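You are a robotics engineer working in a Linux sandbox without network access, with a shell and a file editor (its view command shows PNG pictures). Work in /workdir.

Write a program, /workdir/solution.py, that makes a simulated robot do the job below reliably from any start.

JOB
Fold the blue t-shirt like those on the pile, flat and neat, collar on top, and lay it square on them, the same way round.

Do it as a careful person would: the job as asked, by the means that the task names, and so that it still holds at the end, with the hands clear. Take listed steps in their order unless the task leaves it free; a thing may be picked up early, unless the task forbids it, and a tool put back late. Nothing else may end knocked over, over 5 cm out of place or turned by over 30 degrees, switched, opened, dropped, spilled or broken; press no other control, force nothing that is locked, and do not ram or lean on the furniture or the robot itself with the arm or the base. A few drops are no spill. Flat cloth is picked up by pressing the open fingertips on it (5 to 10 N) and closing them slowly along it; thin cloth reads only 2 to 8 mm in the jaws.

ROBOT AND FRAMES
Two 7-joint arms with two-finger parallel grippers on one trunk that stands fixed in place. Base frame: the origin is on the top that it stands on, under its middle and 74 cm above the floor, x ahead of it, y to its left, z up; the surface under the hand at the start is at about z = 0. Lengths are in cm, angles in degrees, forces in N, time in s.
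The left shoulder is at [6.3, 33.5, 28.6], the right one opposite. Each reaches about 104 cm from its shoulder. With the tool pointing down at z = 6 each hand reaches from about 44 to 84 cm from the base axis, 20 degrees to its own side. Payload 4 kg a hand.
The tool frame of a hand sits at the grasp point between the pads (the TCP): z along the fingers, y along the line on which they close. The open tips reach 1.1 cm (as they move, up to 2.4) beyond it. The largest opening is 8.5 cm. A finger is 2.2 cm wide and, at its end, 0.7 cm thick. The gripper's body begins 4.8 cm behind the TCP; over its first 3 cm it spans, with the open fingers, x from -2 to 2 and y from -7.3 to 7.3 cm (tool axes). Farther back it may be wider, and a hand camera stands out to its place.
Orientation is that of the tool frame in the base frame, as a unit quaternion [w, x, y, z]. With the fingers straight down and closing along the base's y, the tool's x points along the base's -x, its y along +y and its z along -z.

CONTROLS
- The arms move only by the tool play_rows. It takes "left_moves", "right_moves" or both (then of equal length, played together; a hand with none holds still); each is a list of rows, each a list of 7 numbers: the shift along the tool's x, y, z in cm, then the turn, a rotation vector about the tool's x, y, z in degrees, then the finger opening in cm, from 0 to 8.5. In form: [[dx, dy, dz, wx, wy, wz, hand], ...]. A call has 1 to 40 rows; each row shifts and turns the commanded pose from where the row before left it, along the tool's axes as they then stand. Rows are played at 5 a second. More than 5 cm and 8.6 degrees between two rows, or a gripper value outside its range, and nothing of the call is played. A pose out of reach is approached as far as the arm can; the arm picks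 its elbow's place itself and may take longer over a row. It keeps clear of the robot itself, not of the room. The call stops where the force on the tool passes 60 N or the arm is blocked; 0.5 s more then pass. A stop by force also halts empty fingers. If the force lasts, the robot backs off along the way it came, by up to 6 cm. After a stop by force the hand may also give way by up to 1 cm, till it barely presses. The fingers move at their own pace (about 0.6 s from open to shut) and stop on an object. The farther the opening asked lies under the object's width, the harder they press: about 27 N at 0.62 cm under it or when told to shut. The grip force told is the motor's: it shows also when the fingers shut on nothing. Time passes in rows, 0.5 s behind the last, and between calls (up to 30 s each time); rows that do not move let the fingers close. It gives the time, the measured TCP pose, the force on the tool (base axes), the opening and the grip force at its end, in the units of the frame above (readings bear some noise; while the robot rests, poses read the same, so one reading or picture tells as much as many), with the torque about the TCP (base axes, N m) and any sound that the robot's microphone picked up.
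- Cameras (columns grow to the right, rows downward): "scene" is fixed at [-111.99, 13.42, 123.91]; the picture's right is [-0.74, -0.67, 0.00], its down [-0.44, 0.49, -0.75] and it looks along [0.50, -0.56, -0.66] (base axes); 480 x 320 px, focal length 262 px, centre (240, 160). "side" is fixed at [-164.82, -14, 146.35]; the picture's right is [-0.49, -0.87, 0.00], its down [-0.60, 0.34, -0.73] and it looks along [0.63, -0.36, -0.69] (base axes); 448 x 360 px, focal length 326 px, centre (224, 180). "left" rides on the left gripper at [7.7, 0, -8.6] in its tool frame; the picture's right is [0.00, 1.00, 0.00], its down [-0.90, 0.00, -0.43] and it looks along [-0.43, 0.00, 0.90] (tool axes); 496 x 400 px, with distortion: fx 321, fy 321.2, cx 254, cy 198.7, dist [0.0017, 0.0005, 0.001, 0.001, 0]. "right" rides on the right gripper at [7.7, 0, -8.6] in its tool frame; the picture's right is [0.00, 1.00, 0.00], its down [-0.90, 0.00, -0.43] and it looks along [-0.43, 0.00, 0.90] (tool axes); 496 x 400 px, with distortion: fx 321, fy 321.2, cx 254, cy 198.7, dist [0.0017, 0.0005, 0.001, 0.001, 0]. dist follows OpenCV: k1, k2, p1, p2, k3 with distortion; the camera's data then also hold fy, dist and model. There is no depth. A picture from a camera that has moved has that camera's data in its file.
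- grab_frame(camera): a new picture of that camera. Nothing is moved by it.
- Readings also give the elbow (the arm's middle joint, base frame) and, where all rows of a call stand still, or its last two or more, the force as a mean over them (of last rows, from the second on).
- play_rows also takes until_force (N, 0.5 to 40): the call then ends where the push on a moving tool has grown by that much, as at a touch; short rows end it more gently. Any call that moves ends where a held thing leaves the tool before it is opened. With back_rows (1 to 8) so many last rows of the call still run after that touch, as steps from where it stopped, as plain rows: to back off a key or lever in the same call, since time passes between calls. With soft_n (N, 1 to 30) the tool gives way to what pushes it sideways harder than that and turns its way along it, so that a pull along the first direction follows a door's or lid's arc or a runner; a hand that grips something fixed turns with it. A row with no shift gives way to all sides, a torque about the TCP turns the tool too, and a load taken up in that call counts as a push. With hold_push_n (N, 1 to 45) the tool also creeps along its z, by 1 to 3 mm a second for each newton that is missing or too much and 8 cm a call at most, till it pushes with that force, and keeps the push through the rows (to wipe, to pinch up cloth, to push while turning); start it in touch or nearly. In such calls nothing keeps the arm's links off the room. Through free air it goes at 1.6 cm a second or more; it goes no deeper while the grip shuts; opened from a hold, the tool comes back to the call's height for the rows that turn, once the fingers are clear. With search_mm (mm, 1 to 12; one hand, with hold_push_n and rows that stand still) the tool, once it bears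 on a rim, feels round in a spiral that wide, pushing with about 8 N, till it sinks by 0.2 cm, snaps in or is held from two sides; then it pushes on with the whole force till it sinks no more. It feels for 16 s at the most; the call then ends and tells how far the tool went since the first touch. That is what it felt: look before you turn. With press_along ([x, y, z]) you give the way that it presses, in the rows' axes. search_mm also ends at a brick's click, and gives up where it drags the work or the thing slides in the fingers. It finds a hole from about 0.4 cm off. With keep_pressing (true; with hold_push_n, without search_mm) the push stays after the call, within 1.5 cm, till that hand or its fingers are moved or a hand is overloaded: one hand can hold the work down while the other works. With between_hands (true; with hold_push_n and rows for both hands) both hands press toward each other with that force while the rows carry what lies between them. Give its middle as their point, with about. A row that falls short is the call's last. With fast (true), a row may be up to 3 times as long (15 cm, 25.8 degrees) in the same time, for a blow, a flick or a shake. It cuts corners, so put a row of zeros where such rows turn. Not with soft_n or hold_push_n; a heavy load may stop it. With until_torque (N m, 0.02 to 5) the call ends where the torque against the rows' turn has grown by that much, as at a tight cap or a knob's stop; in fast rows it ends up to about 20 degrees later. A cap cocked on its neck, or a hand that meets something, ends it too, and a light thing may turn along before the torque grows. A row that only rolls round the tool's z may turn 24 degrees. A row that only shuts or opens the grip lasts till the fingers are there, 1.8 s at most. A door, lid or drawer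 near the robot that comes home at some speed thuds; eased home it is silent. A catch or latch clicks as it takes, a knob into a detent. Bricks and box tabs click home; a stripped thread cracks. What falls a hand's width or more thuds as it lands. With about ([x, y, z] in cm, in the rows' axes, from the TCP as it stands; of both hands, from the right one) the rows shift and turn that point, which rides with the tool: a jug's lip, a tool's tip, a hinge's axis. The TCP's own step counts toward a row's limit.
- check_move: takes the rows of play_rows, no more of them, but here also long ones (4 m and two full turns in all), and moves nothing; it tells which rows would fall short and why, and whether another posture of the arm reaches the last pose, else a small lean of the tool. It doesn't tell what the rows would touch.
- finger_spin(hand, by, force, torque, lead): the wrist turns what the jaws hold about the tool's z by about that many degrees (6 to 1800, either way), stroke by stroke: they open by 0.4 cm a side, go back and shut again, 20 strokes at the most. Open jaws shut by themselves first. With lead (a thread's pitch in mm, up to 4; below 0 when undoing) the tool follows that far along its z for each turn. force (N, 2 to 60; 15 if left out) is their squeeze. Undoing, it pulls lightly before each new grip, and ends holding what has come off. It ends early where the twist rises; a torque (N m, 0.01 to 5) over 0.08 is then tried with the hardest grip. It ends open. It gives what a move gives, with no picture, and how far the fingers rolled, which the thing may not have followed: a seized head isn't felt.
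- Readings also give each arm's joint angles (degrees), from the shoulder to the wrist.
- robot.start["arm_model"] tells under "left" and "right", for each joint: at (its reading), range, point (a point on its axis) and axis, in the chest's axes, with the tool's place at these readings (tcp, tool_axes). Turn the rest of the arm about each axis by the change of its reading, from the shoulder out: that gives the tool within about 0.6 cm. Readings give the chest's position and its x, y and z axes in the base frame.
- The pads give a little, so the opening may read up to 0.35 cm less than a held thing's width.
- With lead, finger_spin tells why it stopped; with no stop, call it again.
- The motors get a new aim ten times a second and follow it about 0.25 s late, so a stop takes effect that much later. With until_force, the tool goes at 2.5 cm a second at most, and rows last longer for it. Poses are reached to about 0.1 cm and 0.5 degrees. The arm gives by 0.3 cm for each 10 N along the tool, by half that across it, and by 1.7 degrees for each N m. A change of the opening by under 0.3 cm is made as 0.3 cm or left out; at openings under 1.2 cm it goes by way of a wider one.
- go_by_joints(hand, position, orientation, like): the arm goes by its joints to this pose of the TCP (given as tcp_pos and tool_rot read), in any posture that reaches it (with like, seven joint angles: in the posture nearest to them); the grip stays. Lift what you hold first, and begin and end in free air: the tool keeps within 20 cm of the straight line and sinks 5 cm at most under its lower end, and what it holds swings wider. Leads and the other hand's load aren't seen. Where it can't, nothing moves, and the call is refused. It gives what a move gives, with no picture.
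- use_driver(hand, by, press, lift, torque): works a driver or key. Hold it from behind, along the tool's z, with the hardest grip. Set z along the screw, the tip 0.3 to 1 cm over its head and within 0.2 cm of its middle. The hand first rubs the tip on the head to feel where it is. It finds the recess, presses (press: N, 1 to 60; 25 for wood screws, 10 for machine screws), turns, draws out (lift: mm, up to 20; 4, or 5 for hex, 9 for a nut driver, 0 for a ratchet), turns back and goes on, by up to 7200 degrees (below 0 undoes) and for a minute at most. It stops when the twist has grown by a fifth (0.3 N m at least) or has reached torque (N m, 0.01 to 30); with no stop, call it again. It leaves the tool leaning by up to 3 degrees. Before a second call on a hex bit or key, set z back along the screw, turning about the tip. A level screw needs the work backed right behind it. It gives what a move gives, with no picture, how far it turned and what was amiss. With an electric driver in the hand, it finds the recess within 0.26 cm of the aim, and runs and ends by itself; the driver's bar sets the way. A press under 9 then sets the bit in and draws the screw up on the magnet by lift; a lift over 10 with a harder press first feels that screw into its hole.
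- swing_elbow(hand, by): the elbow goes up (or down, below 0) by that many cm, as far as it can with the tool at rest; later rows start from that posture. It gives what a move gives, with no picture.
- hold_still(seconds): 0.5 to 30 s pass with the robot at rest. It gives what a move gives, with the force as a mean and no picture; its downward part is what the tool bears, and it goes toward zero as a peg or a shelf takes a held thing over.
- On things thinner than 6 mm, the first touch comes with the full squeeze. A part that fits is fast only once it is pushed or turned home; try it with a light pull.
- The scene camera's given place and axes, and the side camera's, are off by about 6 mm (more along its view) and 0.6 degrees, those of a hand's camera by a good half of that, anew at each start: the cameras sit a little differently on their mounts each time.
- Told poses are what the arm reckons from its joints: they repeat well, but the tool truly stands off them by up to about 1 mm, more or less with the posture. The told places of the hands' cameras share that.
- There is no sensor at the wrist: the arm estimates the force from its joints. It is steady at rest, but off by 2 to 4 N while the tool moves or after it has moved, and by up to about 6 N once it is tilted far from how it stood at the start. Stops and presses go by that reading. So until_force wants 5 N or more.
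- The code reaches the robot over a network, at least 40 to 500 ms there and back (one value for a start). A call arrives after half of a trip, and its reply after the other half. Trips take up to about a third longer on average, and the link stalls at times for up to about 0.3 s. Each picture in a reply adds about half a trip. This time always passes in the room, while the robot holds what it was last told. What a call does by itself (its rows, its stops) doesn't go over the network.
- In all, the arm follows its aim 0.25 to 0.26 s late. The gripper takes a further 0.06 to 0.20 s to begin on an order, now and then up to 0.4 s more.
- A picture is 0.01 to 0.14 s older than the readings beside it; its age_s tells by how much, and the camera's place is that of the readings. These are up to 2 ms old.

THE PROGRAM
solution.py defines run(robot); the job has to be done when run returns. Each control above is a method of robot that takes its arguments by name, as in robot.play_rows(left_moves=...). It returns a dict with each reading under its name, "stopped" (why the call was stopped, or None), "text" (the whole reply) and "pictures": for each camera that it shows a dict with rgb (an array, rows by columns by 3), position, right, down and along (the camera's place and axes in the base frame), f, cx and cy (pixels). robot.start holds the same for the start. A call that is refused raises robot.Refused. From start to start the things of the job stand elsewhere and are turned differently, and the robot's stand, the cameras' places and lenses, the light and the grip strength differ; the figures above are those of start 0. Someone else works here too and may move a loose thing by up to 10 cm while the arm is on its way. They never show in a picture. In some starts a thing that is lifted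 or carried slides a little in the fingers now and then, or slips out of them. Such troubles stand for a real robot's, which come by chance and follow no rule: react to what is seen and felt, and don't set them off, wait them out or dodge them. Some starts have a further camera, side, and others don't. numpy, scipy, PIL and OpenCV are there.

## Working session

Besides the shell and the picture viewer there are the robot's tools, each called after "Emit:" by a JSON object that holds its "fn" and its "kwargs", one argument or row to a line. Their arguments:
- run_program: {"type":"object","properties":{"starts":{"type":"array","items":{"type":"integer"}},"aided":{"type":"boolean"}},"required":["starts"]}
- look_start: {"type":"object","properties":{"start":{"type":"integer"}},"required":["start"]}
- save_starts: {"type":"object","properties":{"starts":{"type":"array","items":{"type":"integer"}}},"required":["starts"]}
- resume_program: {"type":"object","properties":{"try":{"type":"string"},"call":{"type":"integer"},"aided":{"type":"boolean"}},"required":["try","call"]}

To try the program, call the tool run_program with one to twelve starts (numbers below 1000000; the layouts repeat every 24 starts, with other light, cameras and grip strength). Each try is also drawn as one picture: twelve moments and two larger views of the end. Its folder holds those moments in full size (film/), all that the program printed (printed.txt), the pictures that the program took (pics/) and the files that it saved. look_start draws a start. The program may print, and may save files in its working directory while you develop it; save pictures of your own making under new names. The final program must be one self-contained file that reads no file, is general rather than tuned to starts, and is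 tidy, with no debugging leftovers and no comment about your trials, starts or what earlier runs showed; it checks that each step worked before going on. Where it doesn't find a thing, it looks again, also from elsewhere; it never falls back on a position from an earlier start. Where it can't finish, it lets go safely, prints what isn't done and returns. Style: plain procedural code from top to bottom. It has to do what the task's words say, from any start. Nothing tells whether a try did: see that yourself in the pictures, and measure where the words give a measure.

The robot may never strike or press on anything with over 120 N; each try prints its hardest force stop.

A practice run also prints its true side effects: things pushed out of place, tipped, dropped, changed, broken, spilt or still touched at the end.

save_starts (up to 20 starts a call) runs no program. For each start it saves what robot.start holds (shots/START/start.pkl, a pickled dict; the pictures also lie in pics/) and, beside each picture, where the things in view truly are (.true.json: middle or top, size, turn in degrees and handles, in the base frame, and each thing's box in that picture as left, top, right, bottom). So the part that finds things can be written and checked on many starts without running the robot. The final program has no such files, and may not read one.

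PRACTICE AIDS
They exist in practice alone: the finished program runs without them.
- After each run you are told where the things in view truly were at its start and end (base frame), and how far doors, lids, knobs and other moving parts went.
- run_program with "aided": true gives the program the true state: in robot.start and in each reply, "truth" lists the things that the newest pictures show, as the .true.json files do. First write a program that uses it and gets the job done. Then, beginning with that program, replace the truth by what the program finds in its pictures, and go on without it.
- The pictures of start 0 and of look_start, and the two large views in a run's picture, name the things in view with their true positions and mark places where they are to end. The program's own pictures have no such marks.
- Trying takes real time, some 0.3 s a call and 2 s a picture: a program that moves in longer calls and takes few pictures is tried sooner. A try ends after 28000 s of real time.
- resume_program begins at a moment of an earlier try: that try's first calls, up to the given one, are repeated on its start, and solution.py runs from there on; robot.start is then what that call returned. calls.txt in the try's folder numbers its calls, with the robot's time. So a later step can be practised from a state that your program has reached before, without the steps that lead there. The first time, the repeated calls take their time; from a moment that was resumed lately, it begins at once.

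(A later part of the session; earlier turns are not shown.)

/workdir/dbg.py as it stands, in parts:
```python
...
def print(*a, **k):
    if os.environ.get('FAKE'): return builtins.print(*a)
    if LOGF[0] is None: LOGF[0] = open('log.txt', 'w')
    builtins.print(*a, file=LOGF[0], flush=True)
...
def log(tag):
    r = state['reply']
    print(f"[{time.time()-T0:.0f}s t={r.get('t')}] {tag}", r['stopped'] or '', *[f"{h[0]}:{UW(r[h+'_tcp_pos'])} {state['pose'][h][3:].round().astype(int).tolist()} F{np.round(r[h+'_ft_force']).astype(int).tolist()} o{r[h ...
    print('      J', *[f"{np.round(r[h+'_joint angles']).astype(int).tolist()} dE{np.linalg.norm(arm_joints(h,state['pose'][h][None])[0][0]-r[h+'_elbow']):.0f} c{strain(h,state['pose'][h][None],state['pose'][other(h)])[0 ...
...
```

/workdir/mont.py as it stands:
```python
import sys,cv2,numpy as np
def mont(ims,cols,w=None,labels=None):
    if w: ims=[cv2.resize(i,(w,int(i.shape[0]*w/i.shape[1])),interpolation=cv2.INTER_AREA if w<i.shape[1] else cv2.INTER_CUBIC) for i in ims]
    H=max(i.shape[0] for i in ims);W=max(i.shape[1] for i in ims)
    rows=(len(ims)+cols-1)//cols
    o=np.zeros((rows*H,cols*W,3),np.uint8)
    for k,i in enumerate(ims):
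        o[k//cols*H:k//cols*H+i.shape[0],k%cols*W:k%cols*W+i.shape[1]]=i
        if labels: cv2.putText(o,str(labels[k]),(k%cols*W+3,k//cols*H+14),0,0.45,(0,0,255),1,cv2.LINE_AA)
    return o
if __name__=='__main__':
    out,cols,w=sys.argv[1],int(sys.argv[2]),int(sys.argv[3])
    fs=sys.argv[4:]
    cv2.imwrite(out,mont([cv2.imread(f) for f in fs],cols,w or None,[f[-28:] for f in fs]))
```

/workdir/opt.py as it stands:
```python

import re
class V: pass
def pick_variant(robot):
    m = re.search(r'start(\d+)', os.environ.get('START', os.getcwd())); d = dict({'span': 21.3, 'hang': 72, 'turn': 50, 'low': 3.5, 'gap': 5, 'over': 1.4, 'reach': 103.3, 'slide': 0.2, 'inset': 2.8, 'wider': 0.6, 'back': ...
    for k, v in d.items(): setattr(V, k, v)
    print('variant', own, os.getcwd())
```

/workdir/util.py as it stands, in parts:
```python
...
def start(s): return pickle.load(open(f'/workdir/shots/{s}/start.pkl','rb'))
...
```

```bash
cd /workdir && sed -n 420,520p job.py; echo ------; sed -n 288,336p motion.py; cat var.py; cat dd.sh; ls
```

```text
        drop = V.drop * (0.3 + 0.7 * sideways)

        def here(x, z):
            return (*[place(frame, x, y, z) for y in rows], LEVEL)

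        def there(x, z, lean=0, skew=0, lower=0):
            return (place(pile["frame"], x, rows[0] + down + lower, top + z),
                    place(pile["frame"], x - skew, rows[1] + down + lower - 0.012 * skew ** 2, top + z), lean * inward)

        grasps = ridge_pair(place(frame, half + 0.6 * middle, rows[0], 0), place(frame, half, rows[1], 0))[0]
        try:
            take_fold(grasps, V.jaw)
            carry(grasps, [here(half - 1, 4), here(2, 20), here(-8, top + hang + 6),
                           there(land + 14, hang + V.clear * sideways, 0, 0, drop)], 3.5)
        except Slipped:
            put_back(grasps)
            continue
        wait(0.6)
        film()  # dbg
        carry(grasps, [there(land + V.early, hang + 5, 0, V.skew / 2, drop), there(land, hang, 0, V.skew, drop),
                       there(-half - V.loop, radius, 0, V.skew2, drop), there(-half, radius - V.sag, -10, V.skew2, drop),
                       there(0.3 * radius - half, 0.8 * radius - V.sag, -20, V.skew2 / 2, V.mid),
                       there(0.85 * radius - half, 0.25 * radius + 1 - V.sag / 2, -V.lean, 0, V.mid / 3),
                       there(radius - half + V.pull, 1.8, -V.lean)], 3.0)
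        let_go()
        return
    raise Trouble("the shirt's side could not be held")


def check_stack():
    """Measure the shirt on the pile; from now on its print tells where the pile is."""
    pile = state["pile"]
    height = state["top"] + 1.5
    frame, rim = see_print(place(pile["frame"], *pile["sun_at"]), height)
    pile.update(sun_at=local(pile["frame"], frame[0]), print_height=height,
                print_turn=wrap(heading(frame[1]) - heading(pile["frame"][1])))
    rim = local(pile["frame"], np.array([place(frame, *point) for point in rim]))
    outside = np.abs(rim - [0, pile["length"] / 2]) - np.array([pile["width"], pile["length"]]) / 2
    show("end", pile["frame"])  # dbg
    show("stack", pile["sun_at"].round(1).tolist(), pile["print_turn"], outside.max(0).round(1).tolist())  # dbg
    return outside.max() < 3.2 and abs(pile["sun_at"][0]) < 2.5 and abs(pile["print_turn"]) < 8


def put_down():
    """Lower what the hands still hold to the table and let go of it."""
    if any(map(holds, HANDS)):
        lows = [spot(along_wall(tip), np.clip(from_wall(tip), 18, 40), min(tip[2], 12)) for tip in tips()]
        try:
            carry(dict(state["pose"]), [(*lows, LEVEL)], 4.0, loose)
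        except Trouble:
            print("The shirt could not be lowered all the way.")
    let_go()


def fold_onto_pile():
    cams = locate_pile(locate_wall())
    truth_table(state["robot"])  # dbg
    pile = state["pile"]
    pile.update(sun_at=local(pile["frame"], pile["sun"]), print_height=state["top"] - 0.8, print_turn=0.0)
    left, back = work_shift()
    show("shift", left, back)  # dbg
    work = place(pile["frame"], left, -back), pile["frame"][1]
    edge = along_wall(place(work, pile["width"] / 2 + 0.8, 8))
    near = fold_hem_under(spread_shirt(cams, edge + 26), edge if left > PILE_PLAY else -np.inf)
    see_pile()
    state["home"] = pile["frame"]
    move_pile((work[0], pile["frame"][1]))
    roll_onto_pile(near)
    film()  # dbg
    step_aside("left")
    pat_down(FLAT_PATS, 4.0)
    pat_down(CORNER_PATS, 2.0)
    neat = check_stack()
    film()  # dbg
    move_pile(state["home"])
    show("end", pile["frame"])  # dbg
    film("scene", "right")  # dbg
    if not neat:
        print("The shirt is on the pile, but not square on it.")


@guarded  # dbg
def run(robot):
    pick_variant(robot)  # dbg
    state.update(robot=robot, pose={}, opening={}, white={}, grip={hand: 8.5 for hand in HANDS}, home=None)
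    note(robot.start)
    try:
        fold_onto_pile()
    except (Trouble, robot.Refused) as trouble:
        builtins.print("EXC", repr(trouble)); print(traceback.format_exc())  # dbg
        print("The job is not done:", trouble)
        try:
            put_down()
            if state["home"]:
                move_pile(state["home"])
        except (Trouble, robot.Refused) as trouble:
            print("Things could not be put back:", trouble)
------
    for hand, goal in goals.items():
        start, shoulder = state["pose"][hand], SHOULDER[hand][:2]
        radii = [np.linalg.norm(pose[:2] - shoulder) for pose in (start, goal)]
        bearings = [heading(pose[:2] - shoulder) for pose in (start, goal)]
        farther, higher, lean_x, lean_y = grid([-15, -7, 0, 7, 15], [0, 8, 18], *[[-45, -28, -13, 0, 13, 28, 45]] * 2)
        choices[hand] = []
        for share in np.arange(1, count) / count:
            out = direction(np.interp(share, [0, 1], bearings))
            pose = np.r_[shoulder + np.interp(share, [0, 1], radii) * out, (start + share * (goal - start))[2:]]
            pose[2] = max(pose[2], min(SAFE_HEIGHT, start[2] + 9 * count * share, goal[2] + 9 * count * (1 - share)))
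            detour = np.c_[np.outer(farther, out), higher, lean_x, lean_y, 0 * higher]
            choices[hand].append((pose + detour, 0.2 * ((detour * CHANGE) ** 2).sum(1)))
        choices[hand].append((goal[None], 0.0))
    return choices


def go(goals, gap=None):
    """Take free hands to poses; where they hinder each other, one after the other."""
    for group in (goals, *[[hand] for hand in goals], goals):
        try:
            travel(plan(arcs({hand: goals[hand] for hand in group})), None if gap is None else dict.fromkeys(group, gap), 10.0)
        except FellShort:
            log("short")  # dbg
        if all(np.linalg.norm((goal - state["pose"][hand])[:3]) < 3 for hand, goal in goals.items()):
            return
    raise Trouble("a place is out of the arms' reach")


def steps_through(ways, pace):
    """Cut the hands' ways, given by equally many poses, into poses one row apart."""
    at_now = {hand: state["pose"][hand] for hand in ways}
    steps = {hand: [] for hand in ways}
    for leg in zip(*ways.values()):
        goal = dict(zip(ways, leg))
        changes = [goal[hand] - at_now[hand] for hand in ways]
        count = int(np.ceil(max(max(np.linalg.norm(c[:3]) / pace, np.linalg.norm(c[3:5]) / 9.0,
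                                    abs(c[5]) / 15.0, 0.01) for c in changes)))
        for hand, change in zip(ways, changes):
            steps[hand] += [at_now[hand] + change * (i + 1) / count for i in range(count)]
        at_now = goal
    return steps


def play(steps, grips=None, **options):
    """Play poses one row apart; grips holds an opening, or one for each row, for a hand."""
    count = len(next(iter(steps.values())))
    grips = {hand: np.broadcast_to((grips or {}).get(hand, state["grip"][hand]), count) for hand in steps}
    for first in range(0, count, 40):
        moves = {}
# var.py "defaults" 29:"half=2" 30:"..."  -> opt.py, solution.py
import sys,os
D=eval('dict(%s)'%sys.argv[1]);T={}
for a in sys.argv[2:]:
    ss,v=a.split(':',1)
    for s in ss.split(','): T.setdefault(int(s),{}).update(eval('dict(%s)'%v))
open('opt.py','w').write(f'''
import re
class V: pass
def pick_variant(robot):
    m = re.search(r'start(\\d+)', os.environ.get('START', os.getcwd())); d = dict({D!r}); own = {T!r}.get(int(m.group(1)) if m else -1, {{}}); d.update(own)
    for k, v in d.items(): setattr(V, k, v)
    print('variant', own, os.getcwd())
''')
os.system('./mk.sh opt.py job.py')
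#!/bin/bash
n=$#; h=$(( (n+1)/2 ))
(python3 dry.py ${@:1:$h} > /tmp/a.txt 2>&1 & python3 dry.py ${@:$((h+1))} > /tmp/b.txt 2>&1; wait); cat /tmp/a.txt /tmp/b.txt | grep -v '^$' | cut -c1-200 | head -${N:-45}
an.py
an2.py
an3.py
an4.py
core.py
core_old.py
dbg.py
dd.sh
dry.py
e1.py
e10.py
e2.py
e3.py
e32.py
e4.py
e5.py
e6.py
e7.py
e8.py
e9.py
e_push.py
fake.py
fk.py
fl.py
go.sh
hmap.py
ik.py
job.py
job_020.py
job_022.py
job_023.py
job_024.py
job_025.py
job_027.py
job_028.py
job_029.py
job_031.py
job_035.py
job_037.py
job_038.py
job_039.py
job_040.py
kin.py
lay.py
layouts.pkl
lib0.py
mk.sh
mont.py
motion.py
motion_020.py
motion_022.py
motion_023.py
motion_025.py
motion_040.py
motion_old.py
opt.py
orth.py
pics
reachlay.py
res.py
rp.py
runs
sh.py
shots
show.py
sm.sh
solution.py
start0
t1.py
t2.py
t3.py
t4.py
t5.py
t6.py
t7.py
t8.py
util.py
v
var.py
walltest.py
xl.py
xp.py
zh.py
zm.py
```

```bash
cd /workdir; cat zm.py an3.py util.py; grep -v "^      J" runs/042_start73/log.txt | tail -22
```

```text
# zm.py RUN cols scale which(starts) : enhanced zoom of the 'end:i' picture. env I=index, BOX=x0,x1,y0,y1 (pile frame)
import sys,glob,re,os;from util import *
ims=[];names=[];k=float(sys.argv[3]);x0,x1,y0,y1=map(float,os.environ.get('BOX','-19,19,-4,41').split(','))
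for tag in sys.argv[4].split(','):
    r=f'runs/{sys.argv[1]}_start{tag}';s=int(tag);log=open(r+'/log.txt').read()
    m=list(re.finditer(r"\* end \('F', \[([-\d.]+), ([-\d.]+)\], ([-\d.]+)\)",log))
    if not m: continue
    m=m[int(os.environ.get('I',-1))];u,w,a=map(float,m.groups());a=np.radians(a)
    cam=pickle.load(open(sorted(glob.glob(r+'/cam*.pkl'))[int(re.findall(r'cam (\d+)',log[:m.start()])[-1])-1],'rb'))[0]
    X,Y=np.meshgrid(np.arange(x1,x0,-1/k),np.arange(y0,y1,1/k));uv=proj(cam,tframe(s)(u+X*np.cos(a)-Y*np.sin(a),w+X*np.sin(a)+Y*np.cos(a),5.2))[0].astype(np.float32)
    im=cv2.remap(np.ascontiguousarray(cam['rgb'][...,::-1]),uv[...,0],uv[...,1],cv2.INTER_CUBIC).astype(np.float32)
    b=np.median(im[im[...,0]>im[...,2]+20][:,0]);im=np.clip(255*(np.clip(im,0,999)/b*0.72)**1.5,0,255).astype(np.uint8)
    cv2.rectangle(im,(int((x1-14.3)*k),int((-1.1-y0)*k)),(int((x1+14.3)*k),int((36.1-y0)*k)),(0,200,0));ims.append(im);names.append(tag)
cv2.imwrite('v/a.png',mont(ims,int(sys.argv[2]),None,names))
import sys,glob,re
for run in sys.argv[1:]:
  for r in sorted(glob.glob(f'runs/{run}_start*'),key=lambda r:int(r.split('start')[1])):
    log=open(r+'/log.txt').read();out=r[5:].ljust(12)
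    for tag in('open','shirt'):
        i=log.find('* '+tag)
        if i<0: continue
        ls=[l for l in log[i:].split('\n') if l.startswith('[')]
        k=[j for j,l in enumerate(ls) if ' wait ' in l]
        if not k: continue
        os_=[re.findall(r' o([-\d.]+)',l) for l in ls[k[0]:] if 'swing' not in l and 'posture' not in l]
        seq=[]
        for o in os_:
            if float(o[0])>2: break
            if not seq or o!=seq[-1]: seq.append(o)
        out+=' | L '+' '.join(o[0] for o in (seq[0],seq[-1]))+' R '+' '.join(o[1] for o in (seq[0],seq[-1]))
    m=re.search(r"\* shirt \(.*?\) ([\d.]+)",log);t=re.findall(r'top ([\d.]+)',log)
    print(out,m.group(1) if m else '',t[-1] if t else '')
import numpy as np,cv2,pickle,json
from mont import mont
def proj(c,P):
    d=np.asarray(P,float)-np.asarray(c['position'])
    z=d@np.asarray(c['along']);x=d@np.asarray(c['right'])/z;y=d@np.asarray(c['down'])/z
    if 'dist' in c:
        k1,k2,p1,p2,k3=c['dist'];r=x*x+y*y;g=1+k1*r+k2*r*r+k3*r**3
        x,y=x*g+2*p1*x*y+p2*(r+2*x*x),y*g+p1*(r+2*y*y)+2*p2*x*y
    return np.stack([c['cx']+c['f']*x,c['cy']+c.get('fy',c['f'])*y],-1),z
def ortho(c,x0=-40,x1=100,y0=-100,y1=70,s=4,z=0):
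    # rows: x from x1 down to x0; cols: y from y1 to y0
    X,Y=np.meshgrid(np.arange(x1,x0,-1/s),np.arange(y1,y0,-1/s),indexing='ij')
    uv,d=proj(c,np.stack([X,Y,np.full_like(X,z)],-1))
    uv[d<1]=-1000
    uv=uv.astype(np.float32)
    return cv2.remap(np.ascontiguousarray(c['rgb'][...,::-1]),uv[...,0],uv[...,1],cv2.INTER_LINEAR)
def grid(im,x0=-40,x1=100,y0=-100,y1=70,s=4,step=20):
    for x in range(int(np.ceil(x0/step))*step,int(x1)+1,step):
        for y in range(int(np.ceil(y0/step))*step,int(y1)+1,step):
            cv2.drawMarker(im,(int((y1-y)*s),int((x1-x)*s)),(0,0,255),0,6)
        cv2.putText(im,str(x),(0,int((x1-x)*s)),0,.35,(0,255,255))
    for y in range(int(np.ceil(y0/step))*step,int(y1)+1,step): cv2.putText(im,str(y),(int((y1-y)*s),10),0,.35,(0,255,255))
    return im
def start(s): return pickle.load(open(f'/workdir/shots/{s}/start.pkl','rb'))
def loadpic(path):
    c=json.load(open(path[:-4]+'.json'));c['rgb']=cv2.imread(path)[...,::-1].copy();return c
LAY=pickle.load(open('/workdir/layouts.pkl','rb'))
def tframe(s):
    L=LAY[s%24];a=45 if L['a']>20 else 0;D=45 if a else 65
    n=np.array([np.cos(np.radians(a)),np.sin(np.radians(a)),0]);t=np.array([-n[1],n[0],0]);u0=np.array(L['pile']['centre'])@t
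    return lambda u,w,z:(np.asarray(u)[...,None]+u0)*t+(D-np.asarray(w)[...,None])*n+[0,0,z]
def tortho(c,s,z=1,u0=-22,u1=90,w0=-3,w1=72,k=8,g=True):
    U,W=np.meshgrid(np.arange(u1,u0,-1/k),np.arange(w0,w1,1/k))
    uv,d=proj(c,tframe(s)(U,W,z));uv[d<1]=-1000;uv=uv.astype(np.float32)
    im=cv2.remap(np.ascontiguousarray(c['rgb'][...,::-1]),uv[...,0],uv[...,1],cv2.INTER_CUBIC)
    if g:
        for u in range(int(np.ceil(u0/10))*10,int(u1)+1,10):
            cv2.putText(im,str(u),(int((u1-u)*k)-8,12),0,.4,(0,255,255))
            for w in range(int(np.ceil(w0/10))*10,int(w1),10): cv2.drawMarker(im,(int((u1-u)*k),int((w-w0)*k)),(0,0,255),0,6)
        for w in range(int(np.ceil(w0/10))*10,int(w1),10): cv2.putText(im,str(w),(0,int((w-w0)*k)+4),0,.4,(0,255,255))
    return im
Traceback (most recent call last):
  File "solution.py", line 1409, in run
    fold_onto_pile()
    ~~~~~~~~~~~~~~^^
  File "solution.py", line 1388, in fold_onto_pile
    move_pile((work[0], pile["frame"][1]))
    ~~~~~~~~~^^^^^^^^^^^^^^^^^^^^^^^^^^^^^
  File "solution.py", line 1281, in move_pile
    push_pile(goal, *push)
    ~~~~~~~~~^^^^^^^^^^^^^
  File "solution.py", line 1231, in push_pile
    travel({"right": [first]})
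    ~~~~~~^^^^^^^^^^^^^^^^^^^^
  File "solution.py", line 659, in travel
    play({hand: poses[:count] for hand, poses in steps.items()}, grips)
    ~~~~^^^^^^^^^^^^^^^^^^^^^^^^^^^^^^^^^^^^^^^^^^^^^^^^^^^^^^^^^^^^^^^
  File "solution.py", line 648, in play
    raise (Slipped if "left the tool" in reply["stopped"] else Trouble)(reply["stopped"])
<run_path>.Trouble: stopped in row 3 (right hand): the force on the tool passed its limit at 60 N (the readings are from after the stop); the commanded pose is now the measured one

The job is not done: stopped in row 3 (right hand): the force on the tool passed its limit at 60 N (the readings are from after the stop); the commanded pose is now the measured one
[763s t=110.1] play  l:[49.2, 20.3, 47.1] [4, -4, 135] F[0, 2, 1] o2.99 r:[1.0, 64.0, 12.3] [-36, 2, 176] F[2, -2, 0] o3.04 left hand out of reach, approached as far as the arm can: row 9 (row 9: joint 6 at its end (1 is at the shoulder); short by 1.2 cm and 0.0 degrees)
```

```bash
cd /workdir && grep -n "" runs/042_start73/log.txt | grep -B14 "EXC\|Traceback" | cut -c1-260 | head -40; tail -8 runs/042_start73/calls.txt | cut -c1-400; grep -n "stopped" runs/0[34]*_start*/log.txt | cut -c1-200 | grep -v "left the tool" | grep -v "until\|grown" | head -20
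```

```text
78:      J [48, 33, 1, 47, -1, 95, -1] dE0 c0 [27, 28, -35, 125, 32, 62, 5] dE9 c0
79:   wanted right [ 26.  28. -36. 125.  32.  63.   4.]
80:[751s t=99.7] play  l:[49.1, 20.0, 38.2] [3, -3, 135] F[0, 1, -1] o8.52 r:[-0.0, 52.8, 45.3] [20, 0, 180] F[0, 2, -1] o8.52
81:      J [48, 33, 1, 47, -1, 95, -1] dE0 c0 [-31, -18, 48, 92, -7, 96, 78] dE12 c0 rerr3 w51
82:   cam 8
83:   * pile ('F', [-1.2, 27.1], -3.4)
84:[753s t=101.1] play  l:[49.0, 20.1, 38.3] [4, -3, 135] F[-1, 0, 0] o8.52 r:[0.0, 52.8, 45.3] [20, 0, 180] F[1, 1, -1] o8.52
85:      J [48, 33, 1, 48, 0, 95, -2] dE0 c0 [-31, -18, 48, 92, -6, 96, 78] dE12 c0 lerr0 w43
86:[754s t=102.5] swing right  l:[49.0, 20.1, 38.3] [4, -3, 135] F[-1, 0, 0] o8.52 r:[-0.0, 52.8, 45.3] [20, 0, 180] F[-1, 2, -1] o8.52 right hand out of reach, approached as far as the arm can: row 1
87:      J [48, 33, 1, 48, 0, 95, -2] dE0 c0 [-42, -15, 43, 92, -10, 97, 83] dE9 c0
88:[758s t=105.8] play  l:[48.9, 20.1, 38.4] [4, -3, 135] F[-1, 0, 0] o8.52 r:[1.3, 65.9, 14.9] [-36, 3, 177] F[0, -2, 1] o8.52
89:      J [48, 33, 1, 48, 0, 95, -2] dE0 c0 [-42, 20, 31, 137, 34, 45, 41] dE6 c2 rerr1 w48
90:[760s t=107.3] play stopped in row 3 (right hand): the force on the tool passed its limit at 60 N (the readings are from after the stop); the commanded pose is now the measured one l:[49.0, 20.1, 38.3] [4, -3, 135] F[-1, 0, 0] o8.52 r:[1.1, 65.8, 2.3] [-36,
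91:      J [48, 33, 1, 48, 0, 95, -2] dE0 c0 [-43, 48, 32, 141, 37, 15, 28] dE12 c14 rerr1 w35
92:Traceback (most recent call last):
38 96.7 s go_by_joints
39 99.7 s play_rows
40 99.8 s grab_frame
41 101.1 s play_rows
42 102.5 s swing_elbow
43 105.8 s play_rows
44 107.3 s play_rows
45 110.1 s play_rows
runs/031_start0/log.txt:12:[12s t=10.5] play stopped in row 19 (right hand): the force on the tool changed by as much as was asked; the commanded pose now lies on the row's line, as far along as the t
runs/031_start11/log.txt:12:[12s t=10.1] play stopped in row 19 (right hand): the force on the tool changed by as much as was asked; the commanded pose now lies on the row's line, as far along as the 
runs/031_start12/log.txt:12:[12s t=10.7] play stopped in row 19 (right hand): the force on the tool changed by as much as was asked; the commanded pose now lies on the row's line, as far along as the 
runs/031_start13/log.txt:12:[11s t=11.7] play stopped in row 19 (right hand): the force on the tool changed by as much as was asked; the commanded pose now lies on the row's line, as far along as the 
runs/031_start14/log.txt:12:[11s t=11.1] play stopped in row 19 (right hand): the force on the tool changed by as much as was asked; the commanded pose now lies on the row's line, as far along as the 
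runs/031_start15/log.txt:12:[13s t=12.1] play stopped in row 18 (right hand): the force on the tool changed by as much as was asked; the commanded pose now lies on the row's line, as far along as the 
runs/031_start16/log.txt:12:[12s t=12.1] play stopped in row 19 (right hand): the force on the tool changed by as much as was asked; the commanded pose now lies on the row's line, as far along as the 
runs/031_start18/log.txt:12:[11s t=10.6] play stopped in row 19 (right hand): the force on the tool changed by as much as was asked; the commanded pose now lies on the row's line, as far along as the 
runs/031_start18/log.txt:36:[90s t=27.5] play stopped in row 3 (left hand): the arm was blocked (upper arm on something outside); the commanded pose is now the measured one l:[40.0, 28.5, 18.6] [15, -
runs/031_start18/log.txt:52:    raise Trouble("a move was stopped: %s" % reply["stopped"])
runs/031_start18/log.txt:53:<run_path>.Trouble: a move was stopped: stopped in row 3 (left hand): the arm was blocked (upper arm on something outside); the commanded pose is now the measured one
runs/031_start19/log.txt:12:[11s t=11.1] play stopped in row 19 (right hand): the force on the tool changed by as much as was asked; the commanded pose now lies on the row's line, as far along as the 
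runs/031_start2/log.txt:12:[13s t=12.5] play stopped in row 19 (right hand): the force on the tool changed by as much as was asked; the commanded pose now lies on the row's line, as far along as the t
runs/031_start3/log.txt:12:[13s t=13.4] play stopped in row 18 (right hand): the force on the tool changed by as much as was asked; the commanded pose now lies on the row's line, as far along as the t
runs/031_start6/log.txt:12:[11s t=11.1] play stopped in row 19 (right hand): the force on the tool changed by as much as was asked; the commanded pose now lies on the row's line, as far along as the t
runs/035_start0/log.txt:12:[14s t=10.3] play stopped in row 18 (right hand): the force on the tool changed by as much as was asked; the commanded pose now lies on the row's line, as far along as the t
runs/035_start11/log.txt:12:[14s t=10.7] play stopped in row 19 (right hand): the force on the tool changed by as much as was asked; the commanded pose now lies on the row's line, as far along as the 
runs/035_start12/log.txt:12:[13s t=10.7] play stopped in row 18 (right hand): the force on the tool changed by as much as was asked; the commanded pose now lies on the row's line, as far along as the 
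runs/035_start13/log.txt:12:[13s t=11.5] play stopped in row 19 (right hand): the force on the tool changed by as much as was asked; the commanded pose now lies on the row's line, as far along as the 
runs/035_start14/log.txt:12:[13s t=11.0] play stopped in row 20 (right hand): the force on the tool changed by as much as was asked; the commanded pose now lies on the row's line, as far along as the 
```

```bash
cd /workdir && grep -H "\* shift" runs/03[789]_*/log.txt runs/04*/log.txt | awk '{print $1,$4,$5}' | sed 's/runs\///;s/\/log.txt://' | tr '\n' ';' ; echo; python3 - <<'E'
import glob,re
for r in sorted(glob.glob('runs/03[789]_*')+glob.glob('runs/04*')):
    try: log=open(r+'/log.txt').read()
    except: continue
    m=re.search(r'\* shift ([\d.]+) ([\d.]+)',log)
    if not m or float(m.group(2))==0: continue
    print(r)
    for l in log.split('\n'):
        k=re.search(r'r:\[([-\d.]+), ([-\d.]+), ([-\d.]+)\] (\[.*?\]) (F\[.*?\]) o8',l)
        if k and float(k.group(3))<3: print('   ',k.group(0))
E
python3 -c "
import pickle;s=pickle.load(open('shots/1/start.pkl','rb'));print(s['arm_model']['right']['range'])"
```

```text
037_start1 11.62 16.63;037_start10 12.9 18.94;037_start17 11.71 18.32;037_start20 12.32 19.01;037_start21 11.76 19.77;037_start22 11.9 0.0;037_start23 11.63 0.0;037_start3 11.69 19.81;037_start4 16.33 0.0;037_start5 16.83 0.0;037_start8 11.89 19.45;037_start9 15.89 0.0;038_start0 11.03 0.0;038_start12 12.14 0.0;038_start13 10.95 0.0;038_start18 11.23 0.0;038_start19 10.83 0.0;038_start2 16.78 0.0;038_start22 12.21 0.0;038_start23 11.82 0.0;038_start4 16.6 0.0;038_start5 17.05 0.0;038_start6 11.73 0.0;038_start9 16.16 0.0;039_start48 12.47 0.0;039_start49 10.94 16.59;039_start50 17.83 0.0;039_start51 9.68 19.93;039_start52 15.98 0.0;039_start53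 17.19 0.0;039_start54 12.46 0.0;039_start56 9.89 20.09;039_start57 16.03 0.0;039_start58 10.74 18.74;039_start59 9.92 0.0;039_start60 11.95 0.0;040_start61 10.54 0.0;040_start62 11.93 0.0;040_start63 10.68 13.22;040_start64 11.25 0.0;040_start65 10.29 18.07;040_start66 11.82 0.0;040_start67 11.0 0.0;040_start68 10.87 19.52;040_start69 10.15 20.04;040_start70 12.03 0.0;040_start71 11.93 0.0;040_start72 11.54 0.0;042_start103 0.0 0.0;042_start127 0.0 0.0;042_start55 0.0 0.0;042_start73 10.09 16.74;042_start74 16.99 0.0;042_start75 10.43 20.0;042_start76 16.67 0.0;042_start77 16.96 0.0;042_start78 12.16 0.0;042_start79 0.0 0.0;042_start81 16.31 0.0;042_start83 10.35 0.0;
runs/037_start1
runs/037_start10
runs/037_start17
runs/037_start20
runs/037_start21
runs/037_start3
runs/037_start8
runs/039_start49
    r:[1.8, 67.2, 2.0] [-35, 2, 177] F[2, -2, 1] o8
    r:[0.9, 47.6, 2.4] [-37, 2, 177] F[-9, -1, 17] o8
    r:[0.9, 50.1, 1.8] [-35, 2, 177] F[2, 0, 2] o8
    r:[-18.2, 29.4, 1.6] [0, 0, 87] F[0, 0, 0] o8
    r:[-5.5, 28.8, 1.6] [0, 0, 87] F[0, -2, 0] o8
    r:[-9.1, 29.0, 1.8] [0, 0, 87] F[0, 0, 0] o8
    r:[28.4, 26.9, 2.0] [-2, -27, 267] F[2, 0, -2] o8
    r:[16.1, 27.5, 2.6] [-1, -27, 267] F[2, 10, 16] o8
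    r:[18.4, 27.7, 1.6] [-1, -27, 267] F[1, -1, -2] o8
    r:[-1.4, 7.1, 1.7] [9, 0, -3] F[1, 0, 1] o8
    r:[-0.4, 26.9, 2.0] [9, 0, -3] F[2, 0, 3] o8
    r:[-0.7, 23.4, 2.0] [9, -1, -3] F[0, 0, 2] o8
runs/039_start51
    r:[-0.6, 69.9, 1.6] [0, 0, 0] F[2, -1, 0] o8
    r:[-0.7, 48.5, 1.6] [0, 0, 0] F[-1, -1, 1] o8
    r:[-0.5, 51.9, 1.9] [0, 0, 0] F[2, 1, 0] o8
    r:[-18.5, 28.7, 1.6] [0, 0, 91] F[2, 0, -1] o8
    r:[-5.2, 28.8, 1.7] [0, 0, 90] F[1, -2, 4] o8
    r:[-8.8, 28.8, 1.8] [0, 0, 90] F[0, -1, 0] o8
    r:[28.6, 29.3, 1.9] [0, -18, 271] F[1, 0, 0] o8
    r:[15.9, 29.1, 2.4] [0, -18, 270] F[0, 9, 14] o8
    r:[17.2, 29.2, 1.8] [0, -18, 270] F[1, 0, 0] o8
    r:[-0.3, 6.7, 1.8] [9, 0, 0] F[1, 1, -2] o8
    r:[-0.4, 28.4, 1.8] [9, 0, 0] F[2, 0, 2] o8
    r:[-0.3, 25.0, 1.9] [9, 0, 0] F[0, -1, 0] o8
runs/039_start56
    r:[-0.8, 70.9, 1.6] [0, 0, 2] F[0, 2, 0] o8
    r:[-0.1, 48.4, 1.7] [0, 0, 2] F[-1, 2, 0] o8
    r:[-0.3, 51.9, 1.9] [0, 0, 2] F[0, 0, -1] o8
    r:[-17.7, 28.2, 1.6] [0, 0, 92] F[1, 1, 0] o8
    r:[-5.6, 28.7, 1.6] [0, 0, 92] F[0, -1, 0] o8
    r:[-9.2, 28.4, 1.9] [0, 0, 92] F[-1, 0, -2] o8
    r:[28.7, 30.2, 2.0] [1, -27, 272] F[-2, 1, 1] o8
    r:[17.1, 29.6, 2.4] [1, -27, 272] F[-1, 11, 14] o8
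    r:[18.5, 29.9, 1.8] [1, -27, 272] F[-1, 0, -1] o8
    r:[1.3, 6.8, 1.7] [9, 0, 2] F[0, -2, 0] o8
    r:[0.6, 29.0, 1.9] [9, 0, 2] F[6, 0, 4] o8
    r:[0.6, 25.8, 1.9] [9, 0, 2] F[-1, 2, -1] o8
runs/039_start58
    r:[0.4, 68.7, 1.6] [0, 0, -1] F[-1, 1, -1] o8
    r:[0.1, 47.9, 1.7] [0, 0, -1] F[-3, 1, 1] o8
    r:[0.2, 51.4, 1.9] [0, 0, -1] F[-1, 1, 1] o8
    r:[-18.2, 28.9, 1.5] [0, 0, 89] F[-1, 1, 0] o8
    r:[-4.9, 28.7, 1.7] [0, 0, 89] F[-2, -2, 2] o8
    r:[-8.3, 28.8, 1.8] [0, 0, 89] F[-1, 0, 0] o8
    r:[29.3, 27.8, 2.0] [-1, -27, 269] F[-1, 0, -2] o8
    r:[16.0, 28.0, 2.4] [0, -26, 269] F[0, 10, 12] o8
    r:[17.9, 28.2, 1.7] [-1, -27, 269] F[-1, 1, 0] o8
    r:[-0.7, 6.4, 1.7] [9, 0, -1] F[0, 0, -1] o8
    r:[-0.3, 27.6, 1.9] [9, 0, -1] F[3, 1, 3] o8
    r:[-0.3, 24.3, 1.9] [9, 0, -1] F[-2, 1, 0] o8
runs/040_start63
    r:[0.3, 63.8, 1.9] [-27, -1, 182] F[3, 0, 0] o8
    r:[0.8, 47.5, 2.2] [-27, -1, 182] F[-5, 0, 7] o8
    r:[0.7, 50.8, 1.9] [-27, -1, 182] F[0, -1, 0] o8
    r:[-16.7, 27.9, 1.7] [0, 0, 92] F[0, 0, 1] o8
    r:[-5.1, 28.3, 1.6] [1, 0, 92] F[1, -3, 3] o8
    r:[-8.6, 28.1, 1.8] [0, 0, 92] F[1, 0, 0] o8
    r:[29.4, 28.6, 1.9] [1, -18, 272] F[-1, -1, 1] o8
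    r:[17.2, 28.4, 1.9] [1, -18, 272] F[-1, 3, 3] o8
    r:[20.7, 28.4, 2.2] [0, -18, 272] F[2, -1, 2] o8
    r:[2.1, 6.1, 1.8] [9, 0, 2] F[1, 1, 2] o8
    r:[1.5, 22.9, 1.9] [10, 1, 2] F[5, -1, 5] o8
    r:[1.7, 19.8, 1.7] [9, 1, 3] F[2, 0, 0] o8
runs/040_start65
    r:[-0.1, 68.1, 1.5] [0, 0, 1] F[-1, 0, 1] o8
    r:[0.3, 47.8, 1.7] [0, 0, 1] F[-3, 0, 1] o8
    r:[0.2, 51.2, 2.0] [0, 0, 1] F[1, 0, 1] o8
    r:[-17.4, 27.9, 1.6] [0, 0, 91] F[0, 1, 0] o8
    r:[-5.6, 28.3, 1.6] [0, 0, 91] F[-1, -1, 1] o8
    r:[-9.1, 28.2, 1.8] [0, 0, 91] F[0, 1, 0] o8
    r:[28.6, 28.4, 2.0] [1, -27, 271] F[0, -1, 1] o8
    r:[16.9, 28.3, 2.4] [1, -27, 272] F[3, 6, 10] o8
    r:[18.2, 28.5, 1.9] [0, -27, 271] F[0, -1, 1] o8
    r:[1.1, 5.9, 1.8] [9, 0, 1] F[0, 0, 1] o8
    r:[0.7, 27.0, 1.8] [9, 0, 1] F[3, 1, 2] o8
    r:[0.7, 23.6, 1.9] [9, 0, 1] F[-1, 0, 0] o8
runs/040_start68
    r:[-0.5, 69.9, 1.6] [0, 0, 1] F[0, 1, 2] o8
    r:[0.0, 48.0, 1.6] [0, -1, 2] F[-2, -1, 3] o8
    r:[-0.1, 51.9, 1.9] [0, 0, 1] F[0, -1, 1] o8
    r:[-17.7, 28.4, 1.6] [0, 0, 91] F[-2, -2, 1] o8
    r:[-4.2, 28.6, 1.6] [0, 0, 91] F[0, -3, 2] o8
    r:[-7.6, 28.6, 1.8] [0, 0, 91] F[-1, 1, -1] o8
    r:[29.6, 29.3, 1.8] [0, -18, 271] F[-1, -3, 1] o8
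    r:[16.4, 29.0, 2.3] [0, -18, 271] F[1, 9, 12] o8
    r:[19.3, 29.1, 1.7] [0, -18, 271] F[1, -1, 1] o8
    r:[0.7, 6.4, 1.7] [9, 0, 1] F[0, -1, 0] o8
    r:[0.3, 28.4, 2.0] [9, 0, 1] F[2, 1, 1] o8
    r:[0.5, 25.2, 1.8] [9, 0, 1] F[1, 1, 0] o8
runs/040_start69
    r:[-1.3, 70.5, 1.6] [0, 0, 2] F[0, 0, 2] o8
    r:[-0.4, 48.1, 1.7] [0, 0, 2] F[-3, 0, 1] o8
    r:[-0.5, 51.6, 1.9] [0, 0, 2] F[-1, 1, 0] o8
    r:[-17.8, 27.9, 1.6] [0, 0, 92] F[-2, 2, 2] o8
    r:[-5.3, 28.3, 1.6] [0, 0, 92] F[-1, -1, 1] o8
    r:[-8.9, 28.1, 1.8] [0, 0, 92] F[-1, 1, 0] o8
    r:[28.1, 30.1, 1.9] [0, -18, 272] F[0, -1, 1] o8
    r:[16.6, 29.6, 2.2] [1, -18, 272] F[-1, 6, 11] o8
    r:[17.8, 29.8, 1.8] [1, -18, 272] F[-1, -1, 1] o8
    r:[1.3, 6.4, 1.8] [9, 0, 2] F[0, 0, 1] o8
    r:[0.3, 29.0, 1.9] [9, 0, 2] F[3, 1, 5] o8
    r:[0.5, 25.7, 1.9] [9, 1, 2] F[0, -1, 1] o8
runs/042_start73
    r:[1.1, 65.8, 2.3] [-36, 3, 176] F[2, -2, 2] o8
runs/042_start75
    r:[0.0, 70.6, 1.7] [0, 0, 1] F[0, -1, 0] o8
    r:[0.5, 47.9, 1.6] [0, 0, 1] F[-2, -1, 3] o8
    r:[0.5, 51.5, 2.0] [0, 0, 1] F[1, 0, 1] o8
    r:[-17.0, 28.3, 1.6] [0, 0, 91] F[1, -1, 0] o8
    r:[-4.4, 28.4, 1.7] [0, 0, 91] F[0, -2, 2] o8
    r:[-8.1, 28.5, 1.8] [0, 0, 91] F[1, 0, 1] o8
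    r:[29.5, 29.6, 1.9] [0, -18, 271] F[1, -2, 0] o8
    r:[16.6, 29.3, 1.9] [0, -18, 271] F[1, 1, -1] o8
    r:[20.2, 29.2, 2.1] [0, -18, 271] F[1, -2, -1] o8
    r:[1.3, 6.5, 1.7] [9, 0, 1] F[1, -1, 0] o8
    r:[0.8, 29.3, 1.6] [9, 0, 1] F[5, 0, 3] o8
    r:[0.8, 26.1, 2.0] [9, 0, 1] F[1, 0, 1] o8
[[-175.0, 175.0], [-126.0, 126.0], [-175.0, 175.0], [2.0, 145.0], [-175.0, 175.0], [-117.0, 117.0], [-175.0, 175.0]]
```

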